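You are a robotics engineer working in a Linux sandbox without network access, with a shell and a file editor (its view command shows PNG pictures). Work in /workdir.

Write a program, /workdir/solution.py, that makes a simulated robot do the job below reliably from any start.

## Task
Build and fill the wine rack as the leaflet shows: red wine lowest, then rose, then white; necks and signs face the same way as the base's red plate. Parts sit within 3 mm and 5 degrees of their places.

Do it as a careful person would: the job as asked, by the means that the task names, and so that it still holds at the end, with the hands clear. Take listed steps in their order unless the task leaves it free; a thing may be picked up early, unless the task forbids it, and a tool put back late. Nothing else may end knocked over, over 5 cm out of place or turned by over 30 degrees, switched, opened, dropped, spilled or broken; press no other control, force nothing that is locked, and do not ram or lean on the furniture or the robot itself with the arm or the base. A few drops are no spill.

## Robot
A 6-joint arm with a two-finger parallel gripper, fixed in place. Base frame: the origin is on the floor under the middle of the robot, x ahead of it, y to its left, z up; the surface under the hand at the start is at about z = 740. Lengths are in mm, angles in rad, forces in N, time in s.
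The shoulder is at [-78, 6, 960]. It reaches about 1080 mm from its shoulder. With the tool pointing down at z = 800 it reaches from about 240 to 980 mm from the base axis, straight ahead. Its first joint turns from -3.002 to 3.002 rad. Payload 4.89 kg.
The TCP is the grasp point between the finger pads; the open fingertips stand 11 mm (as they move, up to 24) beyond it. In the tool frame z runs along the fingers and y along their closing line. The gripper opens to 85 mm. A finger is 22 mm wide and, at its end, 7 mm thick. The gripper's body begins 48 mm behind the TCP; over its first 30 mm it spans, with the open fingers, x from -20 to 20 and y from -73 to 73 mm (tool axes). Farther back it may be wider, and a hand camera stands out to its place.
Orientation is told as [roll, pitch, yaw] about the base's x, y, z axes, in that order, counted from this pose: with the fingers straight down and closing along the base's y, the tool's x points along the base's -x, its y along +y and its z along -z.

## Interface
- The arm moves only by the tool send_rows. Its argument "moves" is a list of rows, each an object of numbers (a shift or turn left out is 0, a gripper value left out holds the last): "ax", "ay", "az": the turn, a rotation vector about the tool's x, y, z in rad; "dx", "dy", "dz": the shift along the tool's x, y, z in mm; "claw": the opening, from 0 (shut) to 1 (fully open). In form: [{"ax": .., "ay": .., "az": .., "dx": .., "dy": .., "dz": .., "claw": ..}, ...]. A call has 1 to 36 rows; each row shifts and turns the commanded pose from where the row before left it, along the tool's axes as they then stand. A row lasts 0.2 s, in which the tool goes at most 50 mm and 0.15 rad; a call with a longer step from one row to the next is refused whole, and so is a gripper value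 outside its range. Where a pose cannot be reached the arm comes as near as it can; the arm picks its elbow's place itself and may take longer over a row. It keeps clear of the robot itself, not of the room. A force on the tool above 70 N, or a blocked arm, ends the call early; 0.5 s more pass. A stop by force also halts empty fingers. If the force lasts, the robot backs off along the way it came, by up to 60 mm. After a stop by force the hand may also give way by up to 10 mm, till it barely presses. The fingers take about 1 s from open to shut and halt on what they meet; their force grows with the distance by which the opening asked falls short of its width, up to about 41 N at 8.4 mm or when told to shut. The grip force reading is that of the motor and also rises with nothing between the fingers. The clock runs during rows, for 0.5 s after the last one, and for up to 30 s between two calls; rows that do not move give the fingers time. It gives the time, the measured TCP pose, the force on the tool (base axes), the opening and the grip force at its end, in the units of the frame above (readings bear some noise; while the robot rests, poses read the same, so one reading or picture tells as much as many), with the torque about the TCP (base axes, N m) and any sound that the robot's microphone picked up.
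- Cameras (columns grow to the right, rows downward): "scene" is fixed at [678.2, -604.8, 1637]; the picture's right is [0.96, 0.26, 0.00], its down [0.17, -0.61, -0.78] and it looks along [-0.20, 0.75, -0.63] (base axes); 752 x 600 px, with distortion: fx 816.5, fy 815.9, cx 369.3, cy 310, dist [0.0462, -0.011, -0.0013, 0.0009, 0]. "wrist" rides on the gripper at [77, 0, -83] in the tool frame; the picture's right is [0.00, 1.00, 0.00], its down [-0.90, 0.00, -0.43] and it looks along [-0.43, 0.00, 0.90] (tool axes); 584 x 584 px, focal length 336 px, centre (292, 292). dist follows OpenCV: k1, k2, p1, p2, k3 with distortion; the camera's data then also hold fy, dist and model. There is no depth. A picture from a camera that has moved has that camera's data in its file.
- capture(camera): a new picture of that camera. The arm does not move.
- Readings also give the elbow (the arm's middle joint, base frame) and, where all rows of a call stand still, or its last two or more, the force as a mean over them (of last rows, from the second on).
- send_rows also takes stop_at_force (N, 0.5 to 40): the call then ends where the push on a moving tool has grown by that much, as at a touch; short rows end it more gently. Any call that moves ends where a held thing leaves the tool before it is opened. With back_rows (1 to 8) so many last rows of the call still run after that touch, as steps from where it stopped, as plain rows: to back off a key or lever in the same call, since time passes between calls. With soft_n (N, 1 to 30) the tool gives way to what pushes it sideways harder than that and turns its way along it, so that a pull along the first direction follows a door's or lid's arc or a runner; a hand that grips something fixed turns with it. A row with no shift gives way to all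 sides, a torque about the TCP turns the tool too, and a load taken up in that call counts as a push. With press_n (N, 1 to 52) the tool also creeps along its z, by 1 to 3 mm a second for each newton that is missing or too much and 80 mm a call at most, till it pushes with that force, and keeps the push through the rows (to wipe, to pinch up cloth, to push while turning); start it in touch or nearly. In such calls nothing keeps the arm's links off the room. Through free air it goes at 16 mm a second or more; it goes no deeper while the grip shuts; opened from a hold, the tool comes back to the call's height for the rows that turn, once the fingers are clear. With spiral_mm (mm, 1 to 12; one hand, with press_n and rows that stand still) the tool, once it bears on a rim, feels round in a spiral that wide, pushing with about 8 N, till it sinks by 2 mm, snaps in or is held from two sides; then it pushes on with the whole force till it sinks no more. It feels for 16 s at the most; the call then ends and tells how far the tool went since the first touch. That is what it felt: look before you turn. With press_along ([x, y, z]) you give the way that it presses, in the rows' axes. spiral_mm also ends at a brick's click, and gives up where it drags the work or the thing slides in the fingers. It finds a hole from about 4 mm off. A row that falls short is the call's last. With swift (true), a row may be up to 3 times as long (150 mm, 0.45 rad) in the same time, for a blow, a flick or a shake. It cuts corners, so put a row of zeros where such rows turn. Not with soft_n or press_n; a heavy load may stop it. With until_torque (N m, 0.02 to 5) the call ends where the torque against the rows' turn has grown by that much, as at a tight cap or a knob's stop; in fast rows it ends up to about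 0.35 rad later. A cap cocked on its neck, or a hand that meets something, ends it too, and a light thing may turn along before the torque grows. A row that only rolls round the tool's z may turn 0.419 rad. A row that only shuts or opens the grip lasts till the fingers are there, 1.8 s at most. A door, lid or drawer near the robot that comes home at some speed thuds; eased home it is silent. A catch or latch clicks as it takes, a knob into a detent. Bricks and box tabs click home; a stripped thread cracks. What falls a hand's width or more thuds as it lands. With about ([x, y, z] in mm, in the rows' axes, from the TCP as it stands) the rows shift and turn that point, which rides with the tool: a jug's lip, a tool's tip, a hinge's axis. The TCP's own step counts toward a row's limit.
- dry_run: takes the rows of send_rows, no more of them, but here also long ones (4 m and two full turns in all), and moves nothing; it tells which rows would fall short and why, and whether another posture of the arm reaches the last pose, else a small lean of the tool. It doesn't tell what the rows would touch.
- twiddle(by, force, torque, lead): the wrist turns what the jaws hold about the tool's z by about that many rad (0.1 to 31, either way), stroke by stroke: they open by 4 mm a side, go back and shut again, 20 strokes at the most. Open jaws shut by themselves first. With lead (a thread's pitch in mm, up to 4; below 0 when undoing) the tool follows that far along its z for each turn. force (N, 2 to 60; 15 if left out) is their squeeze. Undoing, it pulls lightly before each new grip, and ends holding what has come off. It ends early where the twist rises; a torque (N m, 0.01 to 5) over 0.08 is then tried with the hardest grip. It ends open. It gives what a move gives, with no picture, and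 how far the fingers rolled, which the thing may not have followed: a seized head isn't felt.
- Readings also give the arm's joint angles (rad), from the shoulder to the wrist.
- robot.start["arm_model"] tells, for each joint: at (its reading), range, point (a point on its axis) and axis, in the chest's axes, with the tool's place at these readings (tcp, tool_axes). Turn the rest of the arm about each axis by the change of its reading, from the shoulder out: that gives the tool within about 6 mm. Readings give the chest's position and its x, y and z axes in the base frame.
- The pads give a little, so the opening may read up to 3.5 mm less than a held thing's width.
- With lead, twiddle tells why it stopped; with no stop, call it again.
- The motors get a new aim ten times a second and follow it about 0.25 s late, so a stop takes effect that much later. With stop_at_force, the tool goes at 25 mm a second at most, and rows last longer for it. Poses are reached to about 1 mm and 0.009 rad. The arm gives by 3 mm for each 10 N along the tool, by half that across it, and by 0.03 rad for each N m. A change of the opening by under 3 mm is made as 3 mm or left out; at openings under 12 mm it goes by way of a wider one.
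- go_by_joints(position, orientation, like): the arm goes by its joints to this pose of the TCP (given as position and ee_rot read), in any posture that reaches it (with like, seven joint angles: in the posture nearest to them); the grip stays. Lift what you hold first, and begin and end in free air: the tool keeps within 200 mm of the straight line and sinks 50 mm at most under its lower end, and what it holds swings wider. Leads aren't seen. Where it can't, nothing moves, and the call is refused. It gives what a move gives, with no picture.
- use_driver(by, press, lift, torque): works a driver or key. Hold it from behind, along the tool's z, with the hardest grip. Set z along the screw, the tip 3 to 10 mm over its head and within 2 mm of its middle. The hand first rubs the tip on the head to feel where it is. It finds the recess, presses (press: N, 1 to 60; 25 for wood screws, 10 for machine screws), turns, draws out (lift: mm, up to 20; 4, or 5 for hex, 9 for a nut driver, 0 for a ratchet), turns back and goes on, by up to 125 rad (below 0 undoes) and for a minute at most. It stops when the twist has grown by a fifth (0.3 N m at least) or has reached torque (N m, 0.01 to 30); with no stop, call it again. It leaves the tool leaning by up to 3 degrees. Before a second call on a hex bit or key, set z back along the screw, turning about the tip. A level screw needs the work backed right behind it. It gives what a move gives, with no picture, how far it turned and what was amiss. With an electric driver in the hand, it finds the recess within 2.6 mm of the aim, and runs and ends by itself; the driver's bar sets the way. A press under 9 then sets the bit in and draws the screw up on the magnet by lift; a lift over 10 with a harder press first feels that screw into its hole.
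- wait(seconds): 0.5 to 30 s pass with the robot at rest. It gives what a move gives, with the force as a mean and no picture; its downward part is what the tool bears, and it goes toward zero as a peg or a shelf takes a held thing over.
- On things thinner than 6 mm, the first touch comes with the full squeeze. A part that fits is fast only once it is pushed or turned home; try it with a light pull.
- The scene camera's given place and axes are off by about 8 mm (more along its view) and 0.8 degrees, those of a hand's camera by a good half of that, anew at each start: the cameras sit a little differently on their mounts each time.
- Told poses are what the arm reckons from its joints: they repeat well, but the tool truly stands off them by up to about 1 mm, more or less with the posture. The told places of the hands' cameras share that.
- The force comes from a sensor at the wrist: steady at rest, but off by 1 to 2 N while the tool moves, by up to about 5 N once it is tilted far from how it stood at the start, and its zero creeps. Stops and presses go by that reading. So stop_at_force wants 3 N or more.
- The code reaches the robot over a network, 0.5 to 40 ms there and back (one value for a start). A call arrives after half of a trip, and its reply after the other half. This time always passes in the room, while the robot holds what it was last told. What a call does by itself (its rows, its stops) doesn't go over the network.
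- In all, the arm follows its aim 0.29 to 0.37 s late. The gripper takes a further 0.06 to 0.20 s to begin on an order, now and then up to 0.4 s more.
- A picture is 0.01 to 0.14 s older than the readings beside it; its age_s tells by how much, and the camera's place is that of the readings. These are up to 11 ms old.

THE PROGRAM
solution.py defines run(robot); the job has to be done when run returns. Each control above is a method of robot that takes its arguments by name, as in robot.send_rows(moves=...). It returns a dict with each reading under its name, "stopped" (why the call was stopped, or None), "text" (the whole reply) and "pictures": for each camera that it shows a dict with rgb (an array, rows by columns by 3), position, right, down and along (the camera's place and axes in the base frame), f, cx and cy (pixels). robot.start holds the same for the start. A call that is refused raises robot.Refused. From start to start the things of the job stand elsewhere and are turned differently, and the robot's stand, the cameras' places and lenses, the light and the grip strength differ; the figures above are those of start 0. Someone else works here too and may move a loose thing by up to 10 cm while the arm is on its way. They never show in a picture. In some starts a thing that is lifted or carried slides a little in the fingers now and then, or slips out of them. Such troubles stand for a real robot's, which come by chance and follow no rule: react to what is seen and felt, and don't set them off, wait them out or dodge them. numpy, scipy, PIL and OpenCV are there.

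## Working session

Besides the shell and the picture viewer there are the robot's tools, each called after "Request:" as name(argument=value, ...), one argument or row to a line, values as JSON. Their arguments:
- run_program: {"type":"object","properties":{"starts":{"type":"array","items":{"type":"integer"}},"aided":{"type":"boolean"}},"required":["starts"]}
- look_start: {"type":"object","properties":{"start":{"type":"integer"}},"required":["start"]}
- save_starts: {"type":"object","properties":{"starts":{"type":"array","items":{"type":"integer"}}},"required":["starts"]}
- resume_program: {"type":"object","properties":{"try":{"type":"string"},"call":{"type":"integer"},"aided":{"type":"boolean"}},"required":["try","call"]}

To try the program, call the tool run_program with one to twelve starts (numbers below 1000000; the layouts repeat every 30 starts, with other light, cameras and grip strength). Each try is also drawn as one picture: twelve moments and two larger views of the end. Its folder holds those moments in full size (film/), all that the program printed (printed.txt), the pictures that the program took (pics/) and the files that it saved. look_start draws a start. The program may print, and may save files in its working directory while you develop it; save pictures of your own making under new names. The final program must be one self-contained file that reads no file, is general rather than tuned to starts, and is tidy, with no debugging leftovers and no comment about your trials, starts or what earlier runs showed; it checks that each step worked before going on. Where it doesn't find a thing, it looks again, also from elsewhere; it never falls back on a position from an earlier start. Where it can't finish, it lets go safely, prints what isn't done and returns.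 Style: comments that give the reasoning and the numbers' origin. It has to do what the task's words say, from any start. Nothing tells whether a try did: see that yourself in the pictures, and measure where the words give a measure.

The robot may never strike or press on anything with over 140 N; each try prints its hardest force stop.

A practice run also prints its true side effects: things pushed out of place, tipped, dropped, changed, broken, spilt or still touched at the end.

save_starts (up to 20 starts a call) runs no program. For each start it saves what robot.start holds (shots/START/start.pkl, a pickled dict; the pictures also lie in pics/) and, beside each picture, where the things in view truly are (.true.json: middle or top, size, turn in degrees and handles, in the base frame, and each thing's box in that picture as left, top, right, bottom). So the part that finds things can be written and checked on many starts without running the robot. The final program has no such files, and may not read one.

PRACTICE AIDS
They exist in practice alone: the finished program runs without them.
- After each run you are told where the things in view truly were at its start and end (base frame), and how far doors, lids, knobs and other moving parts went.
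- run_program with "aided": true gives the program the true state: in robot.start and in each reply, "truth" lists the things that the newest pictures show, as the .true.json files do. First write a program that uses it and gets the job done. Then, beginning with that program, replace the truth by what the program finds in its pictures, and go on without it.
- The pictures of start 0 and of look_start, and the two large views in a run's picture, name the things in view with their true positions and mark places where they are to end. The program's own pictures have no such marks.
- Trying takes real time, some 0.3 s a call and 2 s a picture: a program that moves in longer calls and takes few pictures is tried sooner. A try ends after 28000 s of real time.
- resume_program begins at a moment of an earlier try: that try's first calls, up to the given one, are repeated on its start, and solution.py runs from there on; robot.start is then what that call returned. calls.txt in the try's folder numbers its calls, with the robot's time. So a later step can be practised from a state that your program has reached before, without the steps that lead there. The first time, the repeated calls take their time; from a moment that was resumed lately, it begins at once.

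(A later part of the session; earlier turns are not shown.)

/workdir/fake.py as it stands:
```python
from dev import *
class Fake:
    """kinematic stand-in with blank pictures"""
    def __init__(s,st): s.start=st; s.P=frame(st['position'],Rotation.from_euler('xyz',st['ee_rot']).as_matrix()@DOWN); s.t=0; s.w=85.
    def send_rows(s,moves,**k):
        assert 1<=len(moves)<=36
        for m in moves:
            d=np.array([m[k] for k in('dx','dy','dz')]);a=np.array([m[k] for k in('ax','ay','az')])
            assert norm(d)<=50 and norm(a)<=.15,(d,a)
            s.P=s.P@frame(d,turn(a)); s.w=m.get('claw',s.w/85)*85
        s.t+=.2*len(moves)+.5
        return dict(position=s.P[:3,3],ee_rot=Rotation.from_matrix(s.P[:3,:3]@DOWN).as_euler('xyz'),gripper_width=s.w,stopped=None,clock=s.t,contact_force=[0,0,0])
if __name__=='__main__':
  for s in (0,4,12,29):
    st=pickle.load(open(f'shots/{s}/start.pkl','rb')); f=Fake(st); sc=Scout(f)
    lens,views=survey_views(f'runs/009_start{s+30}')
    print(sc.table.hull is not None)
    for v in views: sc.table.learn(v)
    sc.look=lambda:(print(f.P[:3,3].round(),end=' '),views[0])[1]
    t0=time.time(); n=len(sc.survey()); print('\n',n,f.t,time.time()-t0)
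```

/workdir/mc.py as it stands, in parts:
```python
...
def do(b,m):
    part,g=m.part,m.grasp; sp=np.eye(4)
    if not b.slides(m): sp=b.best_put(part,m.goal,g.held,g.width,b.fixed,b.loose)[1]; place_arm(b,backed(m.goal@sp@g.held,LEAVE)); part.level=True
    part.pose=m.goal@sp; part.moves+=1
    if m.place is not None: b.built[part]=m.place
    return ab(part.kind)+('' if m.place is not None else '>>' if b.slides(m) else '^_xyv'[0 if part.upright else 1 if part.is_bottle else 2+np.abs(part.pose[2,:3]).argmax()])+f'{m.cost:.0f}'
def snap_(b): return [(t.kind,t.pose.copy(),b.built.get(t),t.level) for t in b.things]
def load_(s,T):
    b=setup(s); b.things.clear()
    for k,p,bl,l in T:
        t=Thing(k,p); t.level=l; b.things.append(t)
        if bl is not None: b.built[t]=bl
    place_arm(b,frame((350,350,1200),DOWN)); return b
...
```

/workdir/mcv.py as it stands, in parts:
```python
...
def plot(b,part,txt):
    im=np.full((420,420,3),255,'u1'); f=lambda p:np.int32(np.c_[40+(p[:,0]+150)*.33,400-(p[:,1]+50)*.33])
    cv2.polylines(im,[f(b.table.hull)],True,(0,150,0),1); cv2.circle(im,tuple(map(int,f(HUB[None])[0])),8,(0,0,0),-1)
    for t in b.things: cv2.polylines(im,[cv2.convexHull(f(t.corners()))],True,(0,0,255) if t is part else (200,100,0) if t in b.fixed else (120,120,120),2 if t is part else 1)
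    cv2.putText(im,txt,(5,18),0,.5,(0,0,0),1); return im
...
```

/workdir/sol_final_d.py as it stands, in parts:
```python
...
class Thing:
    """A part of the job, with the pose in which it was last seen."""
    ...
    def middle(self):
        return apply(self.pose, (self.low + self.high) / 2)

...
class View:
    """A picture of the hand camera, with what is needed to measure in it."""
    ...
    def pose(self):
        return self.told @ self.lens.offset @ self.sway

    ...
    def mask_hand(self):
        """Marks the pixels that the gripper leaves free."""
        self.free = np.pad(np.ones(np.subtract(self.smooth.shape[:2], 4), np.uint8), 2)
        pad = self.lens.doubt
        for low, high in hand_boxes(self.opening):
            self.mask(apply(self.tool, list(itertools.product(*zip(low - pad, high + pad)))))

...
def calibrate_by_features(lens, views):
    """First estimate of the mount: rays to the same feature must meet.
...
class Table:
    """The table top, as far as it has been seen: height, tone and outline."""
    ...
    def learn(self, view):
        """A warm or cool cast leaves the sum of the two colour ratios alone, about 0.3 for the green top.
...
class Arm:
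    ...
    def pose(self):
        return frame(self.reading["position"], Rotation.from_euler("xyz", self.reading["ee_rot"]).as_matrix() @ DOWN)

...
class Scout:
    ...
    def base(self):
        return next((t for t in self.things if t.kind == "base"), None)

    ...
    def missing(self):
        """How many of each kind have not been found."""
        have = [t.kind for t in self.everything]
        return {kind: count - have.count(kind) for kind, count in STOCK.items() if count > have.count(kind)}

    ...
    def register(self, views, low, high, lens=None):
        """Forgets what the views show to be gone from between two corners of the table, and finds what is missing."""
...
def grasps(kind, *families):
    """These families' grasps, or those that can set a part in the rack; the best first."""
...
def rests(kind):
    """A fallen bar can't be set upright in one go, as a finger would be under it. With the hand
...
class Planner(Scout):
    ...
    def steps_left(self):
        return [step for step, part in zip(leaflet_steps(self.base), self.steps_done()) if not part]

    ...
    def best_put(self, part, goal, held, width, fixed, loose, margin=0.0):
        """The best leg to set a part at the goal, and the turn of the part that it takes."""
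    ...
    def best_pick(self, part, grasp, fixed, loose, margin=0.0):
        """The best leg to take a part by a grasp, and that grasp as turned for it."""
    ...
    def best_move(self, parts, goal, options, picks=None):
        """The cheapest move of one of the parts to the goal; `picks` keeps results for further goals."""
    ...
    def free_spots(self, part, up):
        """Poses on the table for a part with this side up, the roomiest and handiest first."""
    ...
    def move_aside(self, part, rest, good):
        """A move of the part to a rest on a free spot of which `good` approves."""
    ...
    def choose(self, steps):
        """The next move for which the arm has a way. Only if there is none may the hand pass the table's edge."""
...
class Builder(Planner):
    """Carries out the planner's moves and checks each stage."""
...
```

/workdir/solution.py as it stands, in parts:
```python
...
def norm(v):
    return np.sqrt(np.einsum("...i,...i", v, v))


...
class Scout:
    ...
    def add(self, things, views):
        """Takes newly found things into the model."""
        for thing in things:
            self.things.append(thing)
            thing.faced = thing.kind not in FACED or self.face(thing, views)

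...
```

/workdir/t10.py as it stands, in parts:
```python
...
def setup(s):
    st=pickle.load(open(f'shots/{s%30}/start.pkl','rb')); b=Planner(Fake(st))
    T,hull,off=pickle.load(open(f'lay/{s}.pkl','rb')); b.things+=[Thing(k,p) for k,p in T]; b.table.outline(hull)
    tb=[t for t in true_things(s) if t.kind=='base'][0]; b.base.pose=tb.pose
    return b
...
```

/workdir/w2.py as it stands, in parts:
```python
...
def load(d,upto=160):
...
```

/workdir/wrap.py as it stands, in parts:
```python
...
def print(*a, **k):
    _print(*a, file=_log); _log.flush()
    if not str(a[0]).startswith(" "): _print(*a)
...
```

Request:
run_program(
  starts=[350,351,352,353,354,355,356,357,358,359,360,361],
)

```text
start 350: the program ran to its end; ended at 875 s after 404 calls; force stops 0; side effects: none; picture: runs/039_start350/film.png
truly, at the start (base frame, mm): rack base middle [445.0, 403.0, 758.0], turned -178.0 degrees; dark neck rail middle [249.0, 631.0, 762.0], turned -49.0 degrees; oak bottle rail middle [141.0, 530.0, 758.0], turned -52.0 degrees; red wine quarter bottle middle [760.0, 400.0, 834.0], turned 158.0 degrees; red wine quarter bottle middle [895.0, 399.0, 834.0], turned 85.0 degrees; pale side board middle [553.0, 238.0, 773.0], turned 45.0 degrees; pale side board middle [592.0, 223.0, 773.0], turned 48.0 degrees; dark neck rail middle [278.0, 665.0, 762.0], turned -43.0 degrees; oak bottle rail middle [177.0, 578.0, 758.0], turned -42.0 degrees; rose wine quarter bottle middle [737.0, 248.0, 834.0], turned -111.0 degrees; rose wine quarter bottle middle [845.0, 71.0, 834.0], turned -177.0 degrees; pale side board middle [606.0, 179.0, 773.0], turned 45.0 degrees; pale side board middle [633.0, 142.0, 773.0], turned 40.0 degrees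; dark neck rail middle [324.0, 694.0, 762.0], turned -41.0 degrees; oak bottle rail middle [224.0, 588.0, 758.0], turned -46.0 degrees; white wine quarter bottle middle [899.0, 173.0, 834.0], turned -154.0 degrees
truly, at the end (base frame, mm): rack base middle [445.0, 403.0, 758.0], turned -178.0 degrees; dark neck rail middle [444.0, 458.0, 786.0], turned 2.0 degrees; oak bottle rail middle [447.0, 348.0, 782.0], turned 2.0 degrees; red wine quarter bottle middle [486.0, 397.0, 812.0], turned -178.0 degrees; red wine quarter bottle middle [406.0, 394.0, 812.0], turned -178.0 degrees; pale side board middle [538.0, 406.0, 977.0], turned -89.0 degrees; pale side board middle [355.0, 401.0, 977.0], turned 91.0 degrees; dark neck rail middle [444.0, 458.0, 864.0], turned 2.0 degrees; oak bottle rail middle [448.0, 348.0, 860.0], turned -178.0 degrees; rose wine quarter bottle middle [406.0, 395.0, 890.0], turned -178.0 degrees; rose wine quarter bottle middle [486.0, 397.0, 890.0], turned -178.0 degrees; pale side board middle [355.0, 401.0, 899.0], turned -88.0 degrees; pale side board middle [538.0, 407.0, 899.0], turned 92.0 degrees; dark neck rail middle [445.0, 459.0, 942.0], turned 2.0 degrees; oak bottle rail middle [448.0, 349.0, 938.0], turned 2.0 degrees; white wine quarter bottle middle [487.0, 396.0, 968.0], turned -178.0 degrees
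The rack is built and filled.

start 351: the program ran to its end; ended at 1285 s after 584 calls; force stops 0; side effects: none; picture: runs/039_start351/film.png
truly, at the start (base frame, mm): rack base middle [506.0, 343.0, 758.0], turned -121.0 degrees; dark neck rail middle [280.0, 610.0, 762.0], turned -43.0 degrees; oak bottle rail middle [180.0, 493.0, 758.0], turned -52.0 degrees; red wine quarter bottle middle [810.0, -18.0, 834.0], turned -46.0 degrees; red wine quarter bottle middle [834.0, 238.0, 834.0], turned 57.0 degrees; pale side board middle [601.0, 220.0, 773.0], turned 45.0 degrees; pale side board middle [600.0, 154.0, 773.0], turned 43.0 degrees; dark neck rail middle [319.0, 623.0, 762.0], turned -45.0 degrees; oak bottle rail middle [244.0, 512.0, 758.0], turned -43.0 degrees; rose wine quarter bottle middle [982.0, 298.0, 834.0], turned 157.0 degrees; rose wine quarter bottle middle [871.0, 469.0, 834.0], turned 25.0 degrees; pale side board middle [666.0, 161.0, 773.0], turned 44.0 degrees; pale side board middle [680.0, 121.0, 773.0], turned 45.0 degrees; dark neck rail middle [357.0, 683.0, 762.0], turned -45.0 degrees; oak bottle rail middle [256.0, 571.0, 758.0], turned -40.0 degrees; white wine quarter bottle middle [869.0, 138.0, 834.0], turned 61.0 degrees
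truly, at the end (base frame, mm): rack base middle [506.0, 343.0, 758.0], turned -121.0 degrees; dark neck rail middle [459.0, 371.0, 864.0], turned 59.0 degrees; oak bottle rail middle [554.0, 314.0, 860.0], turned 59.0 degrees; red wine quarter bottle middle [533.0, 373.0, 812.0], turned 59.0 degrees; red wine quarter bottle middle [493.0, 304.0, 812.0], turned -121.0 degrees; pale side board middle [555.0, 421.0, 977.0], turned 149.0 degrees; pale side board middle [554.0, 421.0, 899.0], turned -31.0 degrees; dark neck rail middle [459.0, 371.0, 942.0], turned 59.0 degrees; oak bottle rail middle [554.0, 315.0, 782.0], turned 59.0 degrees; rose wine quarter bottle middle [493.0, 304.0, 890.0], turned -121.0 degrees; rose wine quarter bottle middle [532.0, 374.0, 890.0], turned 59.0 degrees; pale side board middle [459.0, 263.0, 977.0], turned 149.0 degrees; pale side board middle [459.0, 263.0, 899.0], turned 149.0 degrees; dark neck rail middle [460.0, 371.0, 786.0], turned 59.0 degrees; oak bottle rail middle [554.0, 314.0, 938.0], turned 59.0 degrees; white wine quarter bottle middle [535.0, 372.0, 968.0], turned -121.0 degrees
The red wine does not sit well.
The white wine does not sit well.
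The rack is built and filled.

start 352: the program ran to its end; ended at 1000 s after 457 calls; force stops 0; side effects: none; picture: runs/039_start352/film.png
truly, at the start (base frame, mm): rack base middle [431.0, 425.0, 758.0], turned -39.0 degrees; dark neck rail middle [186.0, 608.0, 762.0], turned -42.0 degrees; oak bottle rail middle [103.0, 526.0, 758.0], turned -45.0 degrees; red wine quarter bottle middle [360.0, 279.0, 834.0], turned 64.0 degrees; red wine quarter bottle middle [819.0, 453.0, 834.0], turned 87.0 degrees; pale side board middle [551.0, 308.0, 773.0], turned 42.0 degrees; pale side board middle [585.0, 235.0, 773.0], turned 51.0 degrees; dark neck rail middle [228.0, 626.0, 762.0], turned -47.0 degrees; oak bottle rail middle [195.0, 482.0, 758.0], turned -45.0 degrees; rose wine quarter bottle middle [692.0, -53.0, 834.0], turned -100.0 degrees; rose wine quarter bottle middle [570.0, 555.0, 834.0], turned -46.0 degrees; pale side board middle [553.0, 129.0, 773.0], turned 52.0 degrees; pale side board middle [635.0, 135.0, 773.0], turned 44.0 degrees; dark neck rail middle [268.0, 653.0, 762.0], turned -43.0 degrees; oak bottle rail middle [183.0, 558.0, 758.0], turned -45.0 degrees; white wine quarter bottle middle [678.0, 486.0, 834.0], turned -85.0 degrees
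truly, at the end (base frame, mm): rack base middle [431.0, 425.0, 758.0], turned -39.0 degrees; dark neck rail middle [396.0, 383.0, 864.0], turned 141.0 degrees; oak bottle rail middle [466.0, 468.0, 860.0], turned 141.0 degrees; red wine quarter bottle middle [468.0, 406.0, 812.0], turned 141.0 degrees; red wine quarter bottle middle [405.0, 456.0, 812.0], turned -40.0 degrees; pale side board middle [360.0, 484.0, 899.0], turned -129.0 degrees; pale side board middle [502.0, 367.0, 821.0], turned -130.0 degrees; dark neck rail middle [396.0, 383.0, 942.0], turned 141.0 degrees; oak bottle rail middle [466.0, 468.0, 938.0], turned 141.0 degrees; rose wine quarter bottle middle [467.0, 406.0, 890.0], turned 141.0 degrees; rose wine quarter bottle middle [406.0, 458.0, 890.0], turned -39.0 degrees; pale side board middle [502.0, 367.0, 899.0], turned 51.0 degrees; pale side board middle [360.0, 483.0, 977.0], turned 51.0 degrees; dark neck rail middle [396.0, 382.0, 786.0], turned 141.0 degrees; oak bottle rail middle [466.0, 468.0, 782.0], turned 141.0 degrees; white wine quarter bottle middle [467.0, 406.0, 968.0], turned -39.0 degrees
The rose wine does not sit well.
The white wine does not sit well.
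The rack is built and filled.

start 353: the program ran to its end; ended at 1352 s after 622 calls; force stops 0; side effects: none; picture: runs/039_start353/film.png
truly, at the start (base frame, mm): rack base middle [473.0, 515.0, 758.0], turned 28.0 degrees; dark neck rail middle [246.0, 692.0, 762.0], turned -45.0 degrees; oak bottle rail middle [165.0, 582.0, 758.0], turned -48.0 degrees; red wine quarter bottle middle [898.0, 512.0, 834.0], turned -117.0 degrees; red wine quarter bottle middle [921.0, 389.0, 834.0], turned -95.0 degrees; pale side board middle [518.0, 313.0, 773.0], turned 66.0 degrees; pale side board middle [570.0, 266.0, 773.0], turned 48.0 degrees; dark neck rail middle [477.0, 832.0, 762.0], turned -44.0 degrees; oak bottle rail middle [118.0, 703.0, 758.0], turned 134.0 degrees; rose wine quarter bottle middle [654.0, 452.0, 834.0], turned 35.0 degrees; rose wine quarter bottle middle [725.0, 558.0, 834.0], turned 148.0 degrees; pale side board middle [615.0, 253.0, 773.0], turned 50.0 degrees; pale side board middle [689.0, 256.0, 773.0], turned 41.0 degrees; dark neck rail middle [242.0, 774.0, 762.0], turned 126.0 degrees; oak bottle rail middle [219.0, 664.0, 758.0], turned -45.0 degrees; white wine quarter bottle middle [804.0, 433.0, 834.0], turned 167.0 degrees
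truly, at the end (base frame, mm): rack base middle [474.0, 515.0, 758.0], turned 28.0 degrees; dark neck rail middle [500.0, 467.0, 864.0], turned -152.0 degrees; oak bottle rail middle [448.0, 564.0, 782.0], turned -152.0 degrees; red wine quarter bottle middle [435.0, 503.0, 812.0], turned 28.0 degrees; red wine quarter bottle middle [505.0, 541.0, 812.0], turned -152.0 degrees; pale side board middle [555.0, 559.0, 821.0], turned -62.0 degrees; pale side board middle [555.0, 559.0, 899.0], turned 118.0 degrees; dark neck rail middle [500.0, 467.0, 942.0], turned -151.0 degrees; oak bottle rail middle [448.0, 564.0, 860.0], turned 28.0 degrees; rose wine quarter bottle middle [506.0, 542.0, 890.0], turned -152.0 degrees; rose wine quarter bottle middle [435.0, 504.0, 890.0], turned 28.0 degrees; pale side board middle [393.0, 472.0, 899.0], turned 118.0 degrees; pale side board middle [555.0, 559.0, 977.0], turned 118.0 degrees; dark neck rail middle [500.0, 467.0, 786.0], turned 28.0 degrees; oak bottle rail middle [448.0, 564.0, 938.0], turned -151.0 degrees; white wine quarter bottle middle [505.0, 542.0, 968.0], turned 28.0 degrees
The red wine does not sit well.
Setback: the arm was stopped: stopped in row 15: the held thing left the tool; the commanded pose is now the measured one.
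The side board has slipped out.
The rack is built and filled.

start 354: the program ran to its end; ended at 986 s after 462 calls; force stops 0; side effects: none; picture: runs/039_start354/film.png
truly, at the start (base frame, mm): rack base middle [622.0, 546.0, 758.0], turned 48.0 degrees; dark neck rail middle [306.0, 642.0, 762.0], turned -65.0 degrees; oak bottle rail middle [254.0, 576.0, 758.0], turned -45.0 degrees; red wine quarter bottle middle [997.0, 196.0, 834.0], turned 170.0 degrees; red wine quarter bottle middle [910.0, 82.0, 834.0], turned -54.0 degrees; pale side board middle [635.0, 254.0, 773.0], turned 44.0 degrees; pale side board middle [670.0, 222.0, 773.0], turned 46.0 degrees; dark neck rail middle [365.0, 729.0, 762.0], turned -43.0 degrees; oak bottle rail middle [494.0, 371.0, 758.0], turned -71.0 degrees; rose wine quarter bottle middle [840.0, 402.0, 834.0], turned -1.0 degrees; rose wine quarter bottle middle [784.0, 472.0, 834.0], turned 101.0 degrees; pale side board middle [716.0, 211.0, 773.0], turned 49.0 degrees; pale side board middle [740.0, 165.0, 773.0], turned 40.0 degrees; dark neck rail middle [455.0, 556.0, 762.0], turned -137.0 degrees; oak bottle rail middle [160.0, 605.0, 758.0], turned 136.0 degrees; white wine quarter bottle middle [1028.0, 376.0, 834.0], turned 166.0 degrees
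truly, at the end (base frame, mm): rack base middle [626.0, 525.0, 758.0], turned 48.0 degrees; dark neck rail middle [667.0, 488.0, 864.0], turned -132.0 degrees; oak bottle rail middle [585.0, 561.0, 938.0], turned -132.0 degrees; red wine quarter bottle middle [593.0, 501.0, 812.0], turned 48.0 degrees; red wine quarter bottle middle [648.0, 560.0, 812.0], turned -132.0 degrees; pale side board middle [688.0, 593.0, 821.0], turned 138.0 degrees; pale side board middle [564.0, 457.0, 821.0], turned 138.0 degrees; dark neck rail middle [667.0, 488.0, 786.0], turned -132.0 degrees; oak bottle rail middle [586.0, 562.0, 782.0], turned -132.0 degrees; rose wine quarter bottle middle [593.0, 501.0, 890.0], turned -132.0 degrees; rose wine quarter bottle middle [647.0, 560.0, 890.0], turned 48.0 degrees; pale side board middle [688.0, 593.0, 899.0], turned 138.0 degrees; pale side board middle [687.0, 593.0, 977.0], turned -42.0 degrees; dark neck rail middle [667.0, 487.0, 942.0], turned -132.0 degrees; oak bottle rail middle [585.0, 562.0, 860.0], turned 48.0 degrees; white wine quarter bottle middle [593.0, 501.0, 968.0], turned 48.0 degrees
The red wine does not sit well.
The black sign does not sit well.
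The rack is built and filled.

start 355: the program ran to its end; ended at 870 s after 416 calls; force stops 0; side effects: none; picture: runs/039_start355/film.png
truly, at the start (base frame, mm): rack base middle [437.0, 315.0, 758.0], turned -35.0 degrees; dark neck rail middle [251.0, 553.0, 762.0], turned -44.0 degrees; oak bottle rail middle [146.0, 468.0, 758.0], turned -42.0 degrees; red wine quarter bottle middle [787.0, 369.0, 834.0], turned -112.0 degrees; red wine quarter bottle middle [844.0, 247.0, 834.0], turned -105.0 degrees; pale side board middle [559.0, 170.0, 773.0], turned 45.0 degrees; pale side board middle [567.0, 129.0, 773.0], turned 42.0 degrees; dark neck rail middle [302.0, 578.0, 762.0], turned -44.0 degrees; oak bottle rail middle [210.0, 473.0, 758.0], turned -41.0 degrees; rose wine quarter bottle middle [893.0, 170.0, 834.0], turned -126.0 degrees; rose wine quarter bottle middle [663.0, 332.0, 834.0], turned -109.0 degrees; pale side board middle [642.0, 146.0, 773.0], turned 43.0 degrees; pale side board middle [655.0, 96.0, 773.0], turned 47.0 degrees; dark neck rail middle [316.0, 620.0, 762.0], turned -45.0 degrees; oak bottle rail middle [219.0, 523.0, 758.0], turned -45.0 degrees; white wine quarter bottle middle [722.0, 265.0, 834.0], turned -166.0 degrees
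truly, at the end (base frame, mm): rack base middle [437.0, 315.0, 758.0], turned -35.0 degrees; dark neck rail middle [406.0, 269.0, 786.0], turned -35.0 degrees; oak bottle rail middle [468.0, 360.0, 782.0], turned -35.0 degrees; red wine quarter bottle middle [410.0, 345.0, 812.0], turned -35.0 degrees; red wine quarter bottle middle [475.0, 299.0, 812.0], turned 145.0 degrees; pale side board middle [513.0, 264.0, 977.0], turned -125.0 degrees; pale side board middle [362.0, 368.0, 977.0], turned -125.0 degrees; dark neck rail middle [406.0, 270.0, 942.0], turned -35.0 degrees; oak bottle rail middle [469.0, 361.0, 938.0], turned -35.0 degrees; rose wine quarter bottle middle [475.0, 300.0, 890.0], turned 145.0 degrees; rose wine quarter bottle middle [410.0, 346.0, 890.0], turned 146.0 degrees; pale side board middle [362.0, 367.0, 899.0], turned 55.0 degrees; pale side board middle [513.0, 263.0, 899.0], turned -125.0 degrees; dark neck rail middle [406.0, 270.0, 864.0], turned -35.0 degrees; oak bottle rail middle [468.0, 360.0, 860.0], turned -35.0 degrees; white wine quarter bottle middle [475.0, 299.0, 968.0], turned -35.0 degrees
The rack is built and filled.

start 356: the program ran to its end; ended at 1216 s after 554 calls; force stops 0; side effects: none; picture: runs/039_start356/film.png
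truly, at the start (base frame, mm): rack base middle [480.0, 532.0, 758.0], turned -55.0 degrees; dark neck rail middle [210.0, 671.0, 762.0], turned -48.0 degrees; oak bottle rail middle [90.0, 565.0, 758.0], turned -46.0 degrees; red wine quarter bottle middle [419.0, 303.0, 834.0], turned 160.0 degrees; red wine quarter bottle middle [787.0, 93.0, 834.0], turned 78.0 degrees; pale side board middle [495.0, 261.0, 773.0], turned 48.0 degrees; pale side board middle [542.0, 240.0, 773.0], turned 50.0 degrees; dark neck rail middle [234.0, 706.0, 762.0], turned -44.0 degrees; oak bottle rail middle [129.0, 622.0, 758.0], turned -39.0 degrees; rose wine quarter bottle middle [630.0, 691.0, 834.0], turned 145.0 degrees; rose wine quarter bottle middle [730.0, 509.0, 834.0], turned -46.0 degrees; pale side board middle [571.0, 214.0, 773.0], turned 45.0 degrees; pale side board middle [604.0, 170.0, 773.0], turned 48.0 degrees; dark neck rail middle [250.0, 747.0, 762.0], turned -46.0 degrees; oak bottle rail middle [183.0, 629.0, 758.0], turned -45.0 degrees; white wine quarter bottle middle [683.0, 42.0, 834.0], turned -28.0 degrees
truly, at the end (base frame, mm): rack base middle [480.0, 532.0, 758.0], turned -55.0 degrees; dark neck rail middle [435.0, 501.0, 786.0], turned 125.0 degrees; oak bottle rail middle [525.0, 564.0, 782.0], turned 125.0 degrees; red wine quarter bottle middle [464.0, 570.0, 812.0], turned 125.0 degrees; red wine quarter bottle middle [824.0, 103.0, 834.0], turned 90.0 degrees; pale side board middle [495.0, 261.0, 773.0], turned 48.0 degrees; pale side board middle [542.0, 240.0, 773.0], turned 50.0 degrees; dark neck rail middle [234.0, 706.0, 762.0], turned -44.0 degrees; oak bottle rail middle [129.0, 622.0, 758.0], turned -39.0 degrees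; rose wine quarter bottle middle [630.0, 691.0, 834.0], turned 145.0 degrees; rose wine quarter bottle middle [730.0, 509.0, 834.0], turned -46.0 degrees; pale side board middle [571.0, 214.0, 773.0], turned 45.0 degrees; pale side board middle [604.0, 170.0, 773.0], turned 48.0 degrees; dark neck rail middle [250.0, 747.0, 762.0], turned -46.0 degrees; oak bottle rail middle [183.0, 629.0, 758.0], turned -45.0 degrees; white wine quarter bottle middle [683.0, 42.0, 834.0], turned -28.0 degrees
Stopped, as too many tries have failed. Not done: red wine, side board, side board, oak rail, dark rail, rose wine, rose wine, side board, side board, oak rail, dark rail, white wine, white wine, side board, side board, black sign, red sign.

start 357: the program ran to its end; ended at 996 s after 449 calls; force stops 0; side effects: none; picture: runs/039_start357/film.png
truly, at the start (base frame, mm): rack base middle [405.0, 572.0, 758.0], turned -36.0 degrees; dark neck rail middle [151.0, 822.0, 762.0], turned 148.0 degrees; oak bottle rail middle [111.0, 642.0, 758.0], turned -49.0 degrees; red wine quarter bottle middle [711.0, 139.0, 834.0], turned 113.0 degrees; red wine quarter bottle middle [808.0, 240.0, 834.0], turned 143.0 degrees; pale side board middle [469.0, 389.0, 773.0], turned 46.0 degrees; pale side board middle [490.0, 348.0, 773.0], turned 53.0 degrees; dark neck rail middle [583.0, 782.0, 762.0], turned -118.0 degrees; oak bottle rail middle [102.0, 720.0, 758.0], turned -49.0 degrees; rose wine quarter bottle middle [347.0, 385.0, 834.0], turned 100.0 degrees; rose wine quarter bottle middle [652.0, 487.0, 834.0], turned -176.0 degrees; pale side board middle [528.0, 305.0, 773.0], turned 47.0 degrees; pale side board middle [565.0, 277.0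, 773.0], turned 52.0 degrees; dark neck rail middle [224.0, 861.0, 762.0], turned -49.0 degrees; oak bottle rail middle [131.0, 753.0, 758.0], turned -47.0 degrees; white wine quarter bottle middle [659.0, 653.0, 834.0], turned -3.0 degrees
truly, at the end (base frame, mm): rack base middle [405.0, 572.0, 758.0], turned -36.0 degrees; dark neck rail middle [373.0, 527.0, 786.0], turned -36.0 degrees; oak bottle rail middle [437.0, 616.0, 782.0], turned 144.0 degrees; red wine quarter bottle middle [377.0, 601.0, 812.0], turned -36.0 degrees; red wine quarter bottle middle [443.0, 555.0, 812.0], turned -36.0 degrees; pale side board middle [479.0, 518.0, 977.0], turned 55.0 degrees; pale side board middle [330.0, 626.0, 977.0], turned -126.0 degrees; dark neck rail middle [373.0, 527.0, 942.0], turned -36.0 degrees; oak bottle rail middle [437.0, 617.0, 860.0], turned 144.0 degrees; rose wine quarter bottle middle [377.0, 602.0, 890.0], turned 144.0 degrees; rose wine quarter bottle middle [442.0, 555.0, 890.0], turned -36.0 degrees; pale side board middle [330.0, 625.0, 899.0], turned 55.0 degrees; pale side board middle [480.0, 518.0, 899.0], turned 55.0 degrees; dark neck rail middle [373.0, 527.0, 864.0], turned 144.0 degrees; oak bottle rail middle [437.0, 617.0, 938.0], turned 144.0 degrees; white wine quarter bottle middle [377.0, 601.0, 968.0], turned 145.0 degrees
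Setback: the arm was stopped: stopped in row 9: the held thing left the tool; the commanded pose is now the measured one.
The side board has slipped out.
The rack is built and filled.

start 358: the program ran to its end; ended at 999 s after 458 calls; force stops 0; side effects: none; picture: runs/039_start358/film.png
truly, at the start (base frame, mm): rack base middle [468.0, 565.0, 758.0], turned -134.0 degrees; dark neck rail middle [237.0, 713.0, 762.0], turned -45.0 degrees; oak bottle rail middle [204.0, 533.0, 758.0], turned -42.0 degrees; red wine quarter bottle middle [822.0, 244.0, 834.0], turned -147.0 degrees; red wine quarter bottle middle [945.0, 295.0, 834.0], turned -162.0 degrees; pale side board middle [495.0, 407.0, 773.0], turned 48.0 degrees; pale side board middle [551.0, 378.0, 773.0], turned 32.0 degrees; dark neck rail middle [255.0, 757.0, 762.0], turned -39.0 degrees; oak bottle rail middle [242.0, 561.0, 758.0], turned 133.0 degrees; rose wine quarter bottle middle [731.0, 635.0, 834.0], turned 11.0 degrees; rose wine quarter bottle middle [880.0, 489.0, 834.0], turned 164.0 degrees; pale side board middle [625.0, 299.0, 773.0], turned 49.0 degrees; pale side board middle [662.0, 242.0, 773.0], turned 43.0 degrees; dark neck rail middle [345.0, 795.0, 762.0], turned -46.0 degrees; oak bottle rail middle [229.0, 664.0, 758.0], turned -43.0 degrees; white wine quarter bottle middle [747.0, 55.0, 834.0], turned 30.0 degrees
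truly, at the end (base frame, mm): rack base middle [468.0, 566.0, 758.0], turned -134.0 degrees; dark neck rail middle [428.0, 604.0, 786.0], turned -134.0 degrees; oak bottle rail middle [507.0, 528.0, 938.0], turned -134.0 degrees; red wine quarter bottle middle [501.0, 590.0, 812.0], turned -134.0 degrees; red wine quarter bottle middle [447.0, 531.0, 812.0], turned 46.0 degrees; pale side board middle [404.0, 499.0, 977.0], turned -44.0 degrees; pale side board middle [405.0, 499.0, 821.0], turned -44.0 degrees; dark neck rail middle [428.0, 604.0, 864.0], turned -134.0 degrees; oak bottle rail middle [508.0, 527.0, 782.0], turned 46.0 degrees; rose wine quarter bottle middle [501.0, 589.0, 890.0], turned 46.0 degrees; rose wine quarter bottle middle [446.0, 531.0, 890.0], turned -134.0 degrees; pale side board middle [532.0, 632.0, 899.0], turned 136.0 degrees; pale side board middle [532.0, 632.0, 977.0], turned 136.0 degrees; dark neck rail middle [429.0, 604.0, 942.0], turned -134.0 degrees; oak bottle rail middle [508.0, 528.0, 860.0], turned -134.0 degrees; white wine quarter bottle middle [502.0, 589.0, 968.0], turned -134.0 degrees
The rose wine does not sit well.
The rack is built and filled.

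start 359: the program ran to its end; ended at 978 s after 461 calls; force stops 0; side effects: none; picture: runs/039_start359/film.png
truly, at the start (base frame, mm): rack base middle [639.0, 668.0, 758.0], turned 48.0 degrees; dark neck rail middle [208.0, 682.0, 762.0], turned -46.0 degrees; oak bottle rail middle [85.0, 578.0, 758.0], turned -44.0 degrees; red wine quarter bottle middle [384.0, 369.0, 834.0], turned -145.0 degrees; red wine quarter bottle middle [792.0, 311.0, 834.0], turned 177.0 degrees; pale side board middle [446.0, 319.0, 773.0], turned 33.0 degrees; pale side board middle [495.0, 275.0, 773.0], turned 39.0 degrees; dark neck rail middle [220.0, 730.0, 762.0], turned -49.0 degrees; oak bottle rail middle [146.0, 604.0, 758.0], turned -48.0 degrees; rose wine quarter bottle middle [845.0, 512.0, 834.0], turned -150.0 degrees; rose wine quarter bottle middle [608.0, 408.0, 834.0], turned 90.0 degrees; pale side board middle [525.0, 230.0, 773.0], turned 45.0 degrees; pale side board middle [553.0, 198.0, 773.0], turned 53.0 degrees; dark neck rail middle [265.0, 770.0, 762.0], turned -47.0 degrees; oak bottle rail middle [142.0, 681.0, 758.0], turned -45.0 degrees; white wine quarter bottle middle [724.0, 415.0, 834.0], turned -123.0 degrees
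truly, at the end (base frame, mm): rack base middle [559.0, 574.0, 758.0], turned 48.0 degrees; dark neck rail middle [600.0, 538.0, 942.0], turned -132.0 degrees; oak bottle rail middle [518.0, 611.0, 860.0], turned -132.0 degrees; red wine quarter bottle middle [580.0, 609.0, 812.0], turned -132.0 degrees; red wine quarter bottle middle [526.0, 550.0, 812.0], turned 48.0 degrees; pale side board middle [497.0, 506.0, 899.0], turned 138.0 degrees; pale side board middle [498.0, 505.0, 821.0], turned 138.0 degrees; dark neck rail middle [600.0, 538.0, 864.0], turned -132.0 degrees; oak bottle rail middle [518.0, 611.0, 782.0], turned -132.0 degrees; rose wine quarter bottle middle [580.0, 609.0, 890.0], turned 48.0 degrees; rose wine quarter bottle middle [526.0, 550.0, 890.0], turned 45.0 degrees; pale side board middle [498.0, 506.0, 977.0], turned 138.0 degrees; pale side board middle [620.0, 643.0, 977.0], turned 138.0 degrees; dark neck rail middle [600.0, 537.0, 786.0], turned -132.0 degrees; oak bottle rail middle [518.0, 611.0, 938.0], turned -132.0 degrees; white wine quarter bottle middle [579.0, 610.0, 968.0], turned 48.0 degrees
The red wine does not sit well.
The rack is built and filled.

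start 360: the program ran to its end; ended at 897 s after 423 calls; force stops 0; side effects: none; picture: runs/039_start360/film.png
truly, at the start (base frame, mm): rack base middle [352.0, 521.0, 758.0], turned -131.0 degrees; dark neck rail middle [119.0, 625.0, 762.0], turned -42.0 degrees; oak bottle rail middle [44.0, 493.0, 758.0], turned -53.0 degrees; red wine quarter bottle middle [205.0, 374.0, 834.0], turned -144.0 degrees; red wine quarter bottle middle [497.0, 431.0, 834.0], turned -12.0 degrees; pale side board middle [432.0, 268.0, 773.0], turned 41.0 degrees; pale side board middle [432.0, 211.0, 773.0], turned 45.0 degrees; dark neck rail middle [136.0, 665.0, 762.0], turned -43.0 degrees; oak bottle rail middle [45.0, 561.0, 758.0], turned -45.0 degrees; rose wine quarter bottle middle [416.0, 357.0, 834.0], turned 137.0 degrees; rose wine quarter bottle middle [540.0, 347.0, 834.0], turned 150.0 degrees; pale side board middle [486.0, 208.0, 773.0], turned 42.0 degrees; pale side board middle [518.0, 180.0, 773.0], turned 40.0 degrees; dark neck rail middle [161.0, 712.0, 762.0], turned -46.0 degrees; oak bottle rail middle [27.0, 654.0, 758.0], turned 137.0 degrees; white wine quarter bottle middle [735.0, 211.0, 834.0], turned 29.0 degrees
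truly, at the end (base frame, mm): rack base middle [352.0, 521.0, 758.0], turned -131.0 degrees; dark neck rail middle [311.0, 557.0, 942.0], turned -131.0 degrees; oak bottle rail middle [394.0, 485.0, 782.0], turned -131.0 degrees; red wine quarter bottle middle [384.0, 546.0, 812.0], turned -131.0 degrees; red wine quarter bottle middle [333.0, 485.0, 812.0], turned -131.0 degrees; pale side board middle [292.0, 451.0, 977.0], turned 139.0 degrees; pale side board middle [413.0, 590.0, 977.0], turned -41.0 degrees; dark neck rail middle [311.0, 557.0, 864.0], turned -131.0 degrees; oak bottle rail middle [394.0, 485.0, 860.0], turned -131.0 degrees; rose wine quarter bottle middle [332.0, 486.0, 890.0], turned 49.0 degrees; rose wine quarter bottle middle [384.0, 546.0, 890.0], turned 49.0 degrees; pale side board middle [292.0, 452.0, 899.0], turned -41.0 degrees; pale side board middle [412.0, 591.0, 899.0], turned 139.0 degrees; dark neck rail middle [311.0, 557.0, 786.0], turned -131.0 degrees; oak bottle rail middle [394.0, 485.0, 938.0], turned 49.0 degrees; white wine quarter bottle middle [332.0, 485.0, 968.0], turned 49.0 degrees
The white wine does not sit well.
The rack is built and filled.

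start 361: the program ran to its end; ended at 909 s after 429 calls; force stops 0; side effects: none; picture: runs/039_start361/film.png
truly, at the start (base frame, mm): rack base middle [312.0, 459.0, 758.0], turned -146.0 degrees; dark neck rail middle [151.0, 532.0, 762.0], turned 44.0 degrees; oak bottle rail middle [-56.0, 577.0, 758.0], turned -42.0 degrees; red wine quarter bottle middle [476.0, 566.0, 834.0], turned -130.0 degrees; red wine quarter bottle middle [699.0, 273.0, 834.0], turned -53.0 degrees; pale side board middle [363.0, 287.0, 773.0], turned 50.0 degrees; pale side board middle [401.0, 249.0, 773.0], turned 52.0 degrees; dark neck rail middle [107.0, 694.0, 762.0], turned -45.0 degrees; oak bottle rail middle [15.0, 649.0, 758.0], turned -76.0 degrees; rose wine quarter bottle middle [600.0, 564.0, 834.0], turned -145.0 degrees; rose wine quarter bottle middle [467.0, 379.0, 834.0], turned 40.0 degrees; pale side board middle [429.0, 214.0, 773.0], turned 45.0 degrees; pale side board middle [465.0, 188.0, 773.0], turned 52.0 degrees; dark neck rail middle [135.0, 738.0, 762.0], turned -43.0 degrees; oak bottle rail middle [195.0, 532.0, 758.0], turned 45.0 degrees; white wine quarter bottle middle [544.0, 50.0, 834.0], turned 79.0 degrees
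truly, at the end (base frame, mm): rack base middle [312.0, 459.0, 758.0], turned -146.0 degrees; dark neck rail middle [280.0, 505.0, 942.0], turned 34.0 degrees; oak bottle rail middle [343.0, 414.0, 782.0], turned -145.0 degrees; red wine quarter bottle middle [283.0, 430.0, 812.0], turned -145.0 degrees; red wine quarter bottle middle [350.0, 475.0, 812.0], turned -145.0 degrees; pale side board middle [387.0, 512.0, 821.0], turned 125.0 degrees; pale side board middle [236.0, 407.0, 821.0], turned -55.0 degrees; dark neck rail middle [281.0, 504.0, 786.0], turned -145.0 degrees; oak bottle rail middle [342.0, 415.0, 860.0], turned -145.0 degrees; rose wine quarter bottle middle [349.0, 475.0, 890.0], turned -145.0 degrees; rose wine quarter bottle middle [284.0, 429.0, 890.0], turned 35.0 degrees; pale side board middle [387.0, 512.0, 899.0], turned 124.0 degrees; pale side board middle [236.0, 408.0, 899.0], turned -55.0 degrees; dark neck rail middle [280.0, 505.0, 864.0], turned -145.0 degrees; oak bottle rail middle [343.0, 415.0, 938.0], turned 34.0 degrees; white wine quarter bottle middle [283.0, 431.0, 968.0], turned -147.0 degrees
Setback: there is no way to the white wine.
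The rack is built and filled.
```

```bash
cd /workdir && cat > chk2.py <<'E'
import numpy as np,sys
P={'d':[(0,-55,786)],'o':[(0,55,782)],'w':[(40,8,812),(-40,8,812)],'s':[(92,0,821),(-92,0,821)]}
for line in sys.stdin:
    s,b,r=line.strip().split('|'); x,y,a=map(float,b.split()); c,n=np.cos(np.radians(a)),np.sin(np.radians(a)); e=[]
    for it in r.split(','):
        k,*v=it.split(); v=np.array(v,float); l=np.array([c*(v[0]-x)+n*(v[1]-y),-n*(v[0]-x)+c*(v[1]-y),v[2]])
        e.append((min(np.linalg.norm(l-np.add(p,(0,0,78*j))) for p in P[k] for j in range(3)),it))
    print(s,round(max(e)[0],1),max(e)[1])
E
python chk2.py <<'E'
350|445 403 -178|d 444 458 786,o 447 348 782,w 486 397 812,w 406 394 812,s 538 406 977,s 355 401 977,d 444 458 864,o 448 348 860,w 406 395 890,w 486 397 890,s 355 401 899,s 538 407 899,d 445 459 942,o 448 349 938,w 487 396 968
351|506 343 -121|d 459 371 864,o 554 314 860,w 533 373 812,w 493 304 812,s 555 421 977,s 554 421 899,d 459 371 942,o 554 315 782,w 493 304 890,w 532 374 890,s 459 263 977,s 459 263 899,d 460 371 786,o 554 314 938,w 535 372 968
352|431 425 -39|d 396 383 864,o 466 468 860,w 468 406 812,w 405 456 812,s 360 484 899,s 502 367 821,d 396 383 942,o 466 468 938,w 467 406 890,w 406 458 890,s 502 367 899,s 360 483 977,d 396 382 786,o 466 468 782,w 467 406 968
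353|474 515 28|d 500 467 864,o 448 564 782,w 435 503 812,w 505 541 812,s 555 559 821,s 555 559 899,d 500 467 942,o 448 564 860,w 506 542 890,w 435 504 890,s 393 472 899,s 555 559 977,d 500 467 786,o 448 564 938,w 505 542 968
354|626 525 48|d 667 488 864,o 585 561 938,w 593 501 812,w 648 560 812,s 688 593 821,s 564 457 821,d 667 488 786,o 586 562 782,w 593 501 890,w 647 560 890,s 688 593 899,s 687 593 977,d 667 487 942,o 585 562 860,w 593 501 968
355|437 315 -35|d 406 269 786,o 468 360 782,w 410 345 812,w 475 299 812,s 513 264 977,s 362 368 977,d 406 270 942,o 469 361 938,w 475 300 890,w 410 346 890,s 362 367 899,s 513 263 899,d 406 270 864,o 468 360 860,w 475 299 968
357|405 572 -36|d 373 527 786,o 437 616 782,w 377 601 812,w 443 555 812,s 479 518 977,s 330 626 977,d 373 527 942,o 437 617 860,w 377 602 890,w 442 555 890,s 330 625 899,s 480 518 899,d 373 527 864,o 437 617 938,w 377 601 968
358|468 566 -134|d 428 604 786,o 507 528 938,w 501 590 812,w 447 531 812,s 404 499 977,s 405 499 821,d 428 604 864,o 508 527 782,w 501 589 890,w 446 531 890,s 532 632 899,s 532 632 977,d 429 604 942,o 508 528 860,w 502 589 968
359|559 574 48|d 600 538 942,o 518 611 860,w 580 609 812,w 526 550 812,s 497 506 899,s 498 505 821,d 600 538 864,o 518 611 782,w 580 609 890,w 526 550 890,s 498 506 977,s 620 643 977,d 600 537 786,o 518 611 938,w 579 610 968
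360|352 521 -131|d 311 557 942,o 394 485 782,w 384 546 812,w 333 485 812,s 292 451 977,s 413 590 977,d 311 557 864,o 394 485 860,w 332 486 890,w 384 546 890,s 292 452 899,s 412 591 899,d 311 557 786,o 394 485 938,w 332 485 968
361|312 459 -146|d 280 505 942,o 343 414 782,w 283 430 812,w 350 475 812,s 387 512 821,s 236 407 821,d 281 504 786,o 342 415 860,w 349 475 890,w 284 429 890,s 387 512 899,s 236 408 899,d 280 505 864,o 343 415 938,w 283 431 968
E
ls runs/039_start356/pics | wc -l; md5sum solution.py
```

```text
350 2.3 s 355 401 977
351 1.9 w 535 372 968
352 1.9 w 406 458 890
353 1.3 w 505 542 968
354 1.2 d 667 487 942
355 1.9 w 410 346 890
357 1.2 s 330 625 899
358 1.2 w 447 531 812
359 1.2 w 579 610 968
360 1.3 w 333 485 812
361 2.0 s 387 512 899
320
7447d52e5edab900e23a7f4efdc5c99c  solution.py
```

View /workdir/runs/039_start356/film.png

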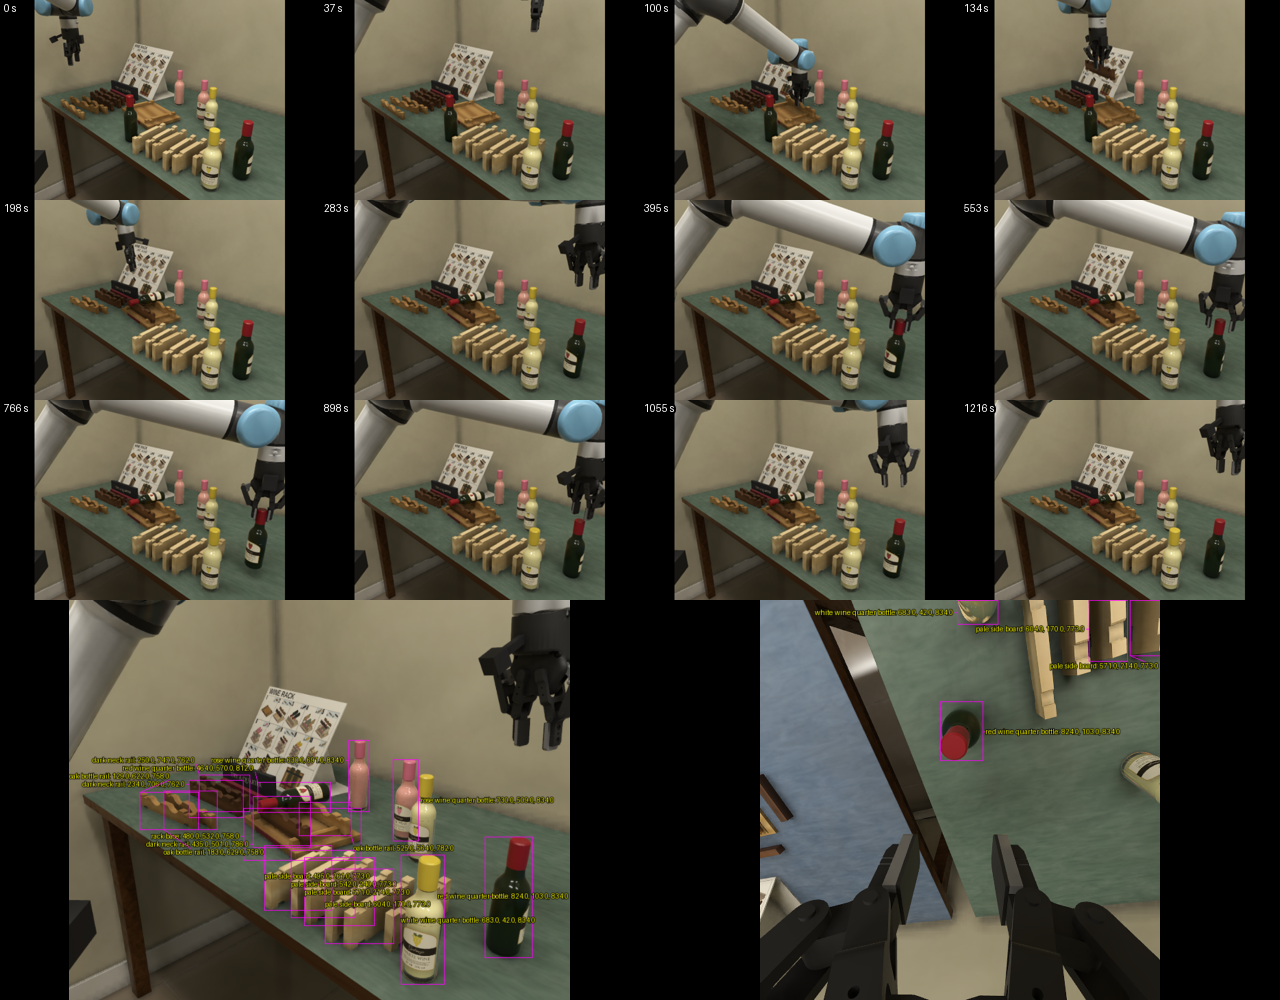

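```bash
cd /workdir && cat > rr.py <<'E'
from fake import *
import json
from PIL import Image
def pic(d,n):
    p=json.load(open(f'{d}/pics/{n:03d}_wrist.json')); p['rgb']=np.array(Image.open(f'{d}/pics/{n:03d}_wrist.png').convert('RGB')); return p
def first_state(d,name):
    """the model after the first survey, rebuilt from a run's pictures"""
    ns=sorted(int(f.split('/')[-1][:3]) for f in glob.glob(d+'/pics/*wrist.png'))
    b=Builder(Fake(pickle.load(open('shots/0/start.pkl','rb')))); lens=b.lens; vs=[]
    b.table=Table(740.,np.array([300.,300.])); b.space.table=b.table
    for n in ns:
        p=pic(d,n)
        if n and abs(p['position'][2]-1250)>12: break
        v=View(p,85,lens); b.table.learn(v)
        if n: vs.append(v)
    calibrate_by_features(lens,vs); lens.doubt=3.
    for v in vs: v.mask_hand()
    b.register(vs,b.table.hull.min(0)-60,b.table.hull.max(0)+60,lens)
    pickle.dump(([(t.kind,t.pose) for t in b.things],b.table.hull,lens.offset),open(f'lay/{name}.pkl','wb'))
    print(d,len(vs),b.missing())
if __name__=='__main__':
    for d in sys.argv[1:]: first_state(d,d.split('start')[1])
E
python rr.py runs/039_start356 | grep -v '^   '; ls shots | tr '\n' ' '; python t10.py 356
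```

```text
runs/039_start356 17 {}
0 1 10 1001 1002 1003 1004 1005 1006 1007 1008 1009 1010 1011 1012 1013 1014 1015 1016 1017 1018 1019 1020 1021 1022 1023 1024 1025 1026 1027 1028 1029 1030 1031 1032 1033 1034 1035 1036 1037 1038 1039 11 12 13 14 15 16 17 18 19 2 20 21 22 23 24 25 26 27 28 282 288 29 3 304 319 333 334 4 5 6 7 8 9 96 356 678 or2 dr3 rw5 [rw20] [rw20] [rw20] [rw20] [rw20] [rw20] [rw20] [rw20] rwFAIL sb2 sb2 or3 dr4 pw6 [pw20] [pw20] [pw20] [pw20] [pw20] [pw20] [pw20] [pw20] pwFAIL sb5 sb2 or2 dr2 ww5 [ww_13!1] ww2 sb5 sb2 bs2 rs3 60s/4
```

```bash
cd /workdir && cat > q356.py <<'E'
from mc import *
b=load_(356,snap_(setup(356)))
for k in range(4): print(do(b,b.choose(b.steps_left())))
kind,place=b.steps_left()[0]; goal=b.base.pose@place; part=[t for t in b.loose if t.kind==kind][0]; print(part.middle)
for g in grasps(kind):
    pu=b.best_put(part,goal,g.held,g.width,b.fixed,b.loose)[0]; pf=b.best_put(part,goal,g.held,g.width,b.fixed,[])[0]; pi=b.best_pick(part,g,b.fixed,b.loose)[0]
    print(round(g.cost,1),g.opening,g.held[2,:3].round(2),'put',round(pu.cost,1),[t.kind for t in pu.blockers],round(pf.cost,1),'pick',round(pi.cost,1),[t.kind for t in pi.blockers])
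print('direct',b.best_move([part],goal,grasps(kind)).cost)
for rest in rests(kind):
    sp=b.free_spots(part,rest.up); print(rest.moves,len(sp),[tuple(Thing(kind,p).middle[:2].round()) for p in sp[:14]])
    print(b.move_aside(part,rest,lambda t:True).cost)
from mcv import plot
cv2.imwrite('v/a.png',cv2.resize(plot(b,part,''),None,fx=1.5,fy=1.5))
E
python q356.py
```

```text
or2
dr3
rw5
rw^20
[823.915 103.52  834.   ]
0 74 [-1.  0. -0.] put 4.8 [] 4.8 pick inf []
0 74 [ 1.  0. -0.] put 0.4 [] 0.4 pick inf []
0.2 74 [-0.97  0.   -0.24] put inf [] inf pick inf []
0.4 74 [-0.88  0.   -0.47] put inf [] inf pick 9.0 ['white wine']
0.5 74 [0.97 0.   0.24] put 1.7 [] 1.7 pick inf []
1 74 [0.88 0.   0.47] put 3.3 [] 3.3 pick inf []
1.2 74 [-0.8  0.  -0.6] put inf [] inf pick 1.6 []
2 74 [-0.71  0.   -0.71] put inf [] inf pick 0.0 []
3 60 [-1.  0. -0.] put 4.8 [] 4.8 pick inf []
3 60 [ 1.  0. -0.] put 0.4 [] 0.4 pick inf []
3.2 60 [-0.97  0.   -0.24] put inf [] inf pick inf []
3.4 60 [-0.88  0.   -0.47] put inf [] inf pick 9.0 ['white wine']
3.5 60 [0.97 0.   0.24] put 1.7 [] 1.7 pick inf []
4 60 [0.88 0.   0.47] put 3.3 [] 3.3 pick inf []
4.2 60 [-0.8  0.  -0.6] put inf [] inf pick 1.6 []
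5 60 [-0.71  0.   -0.71] put inf [] inf pick 0.0 []
direct inf
1 63 [(884.0, 314.0), (914.0, 284.0), (884.0, 344.0), (884.0, 344.0), (854.0, 254.0), (884.0, 344.0), (884.0, 314.0), (914.0, 284.0), (914.0, 284.0), (884.0, 224.0), (914.0, 284.0), (824.0, 284.0), (854.0, 254.0), (884.0, 344.0)]
11.713402258544216
2 23 [(824.0, 104.0), (854.0, 284.0), (884.0, 194.0), (44.0, 824.0), (914.0, 254.0), (884.0, 344.0), (-16.0, 794.0), (794.0, 44.0), (704.0, 314.0), (764.0, -16.0), (254.0, 464.0), (644.0, 344.0), (74.0, 884.0), (764.0, 284.0)]
2.0
```

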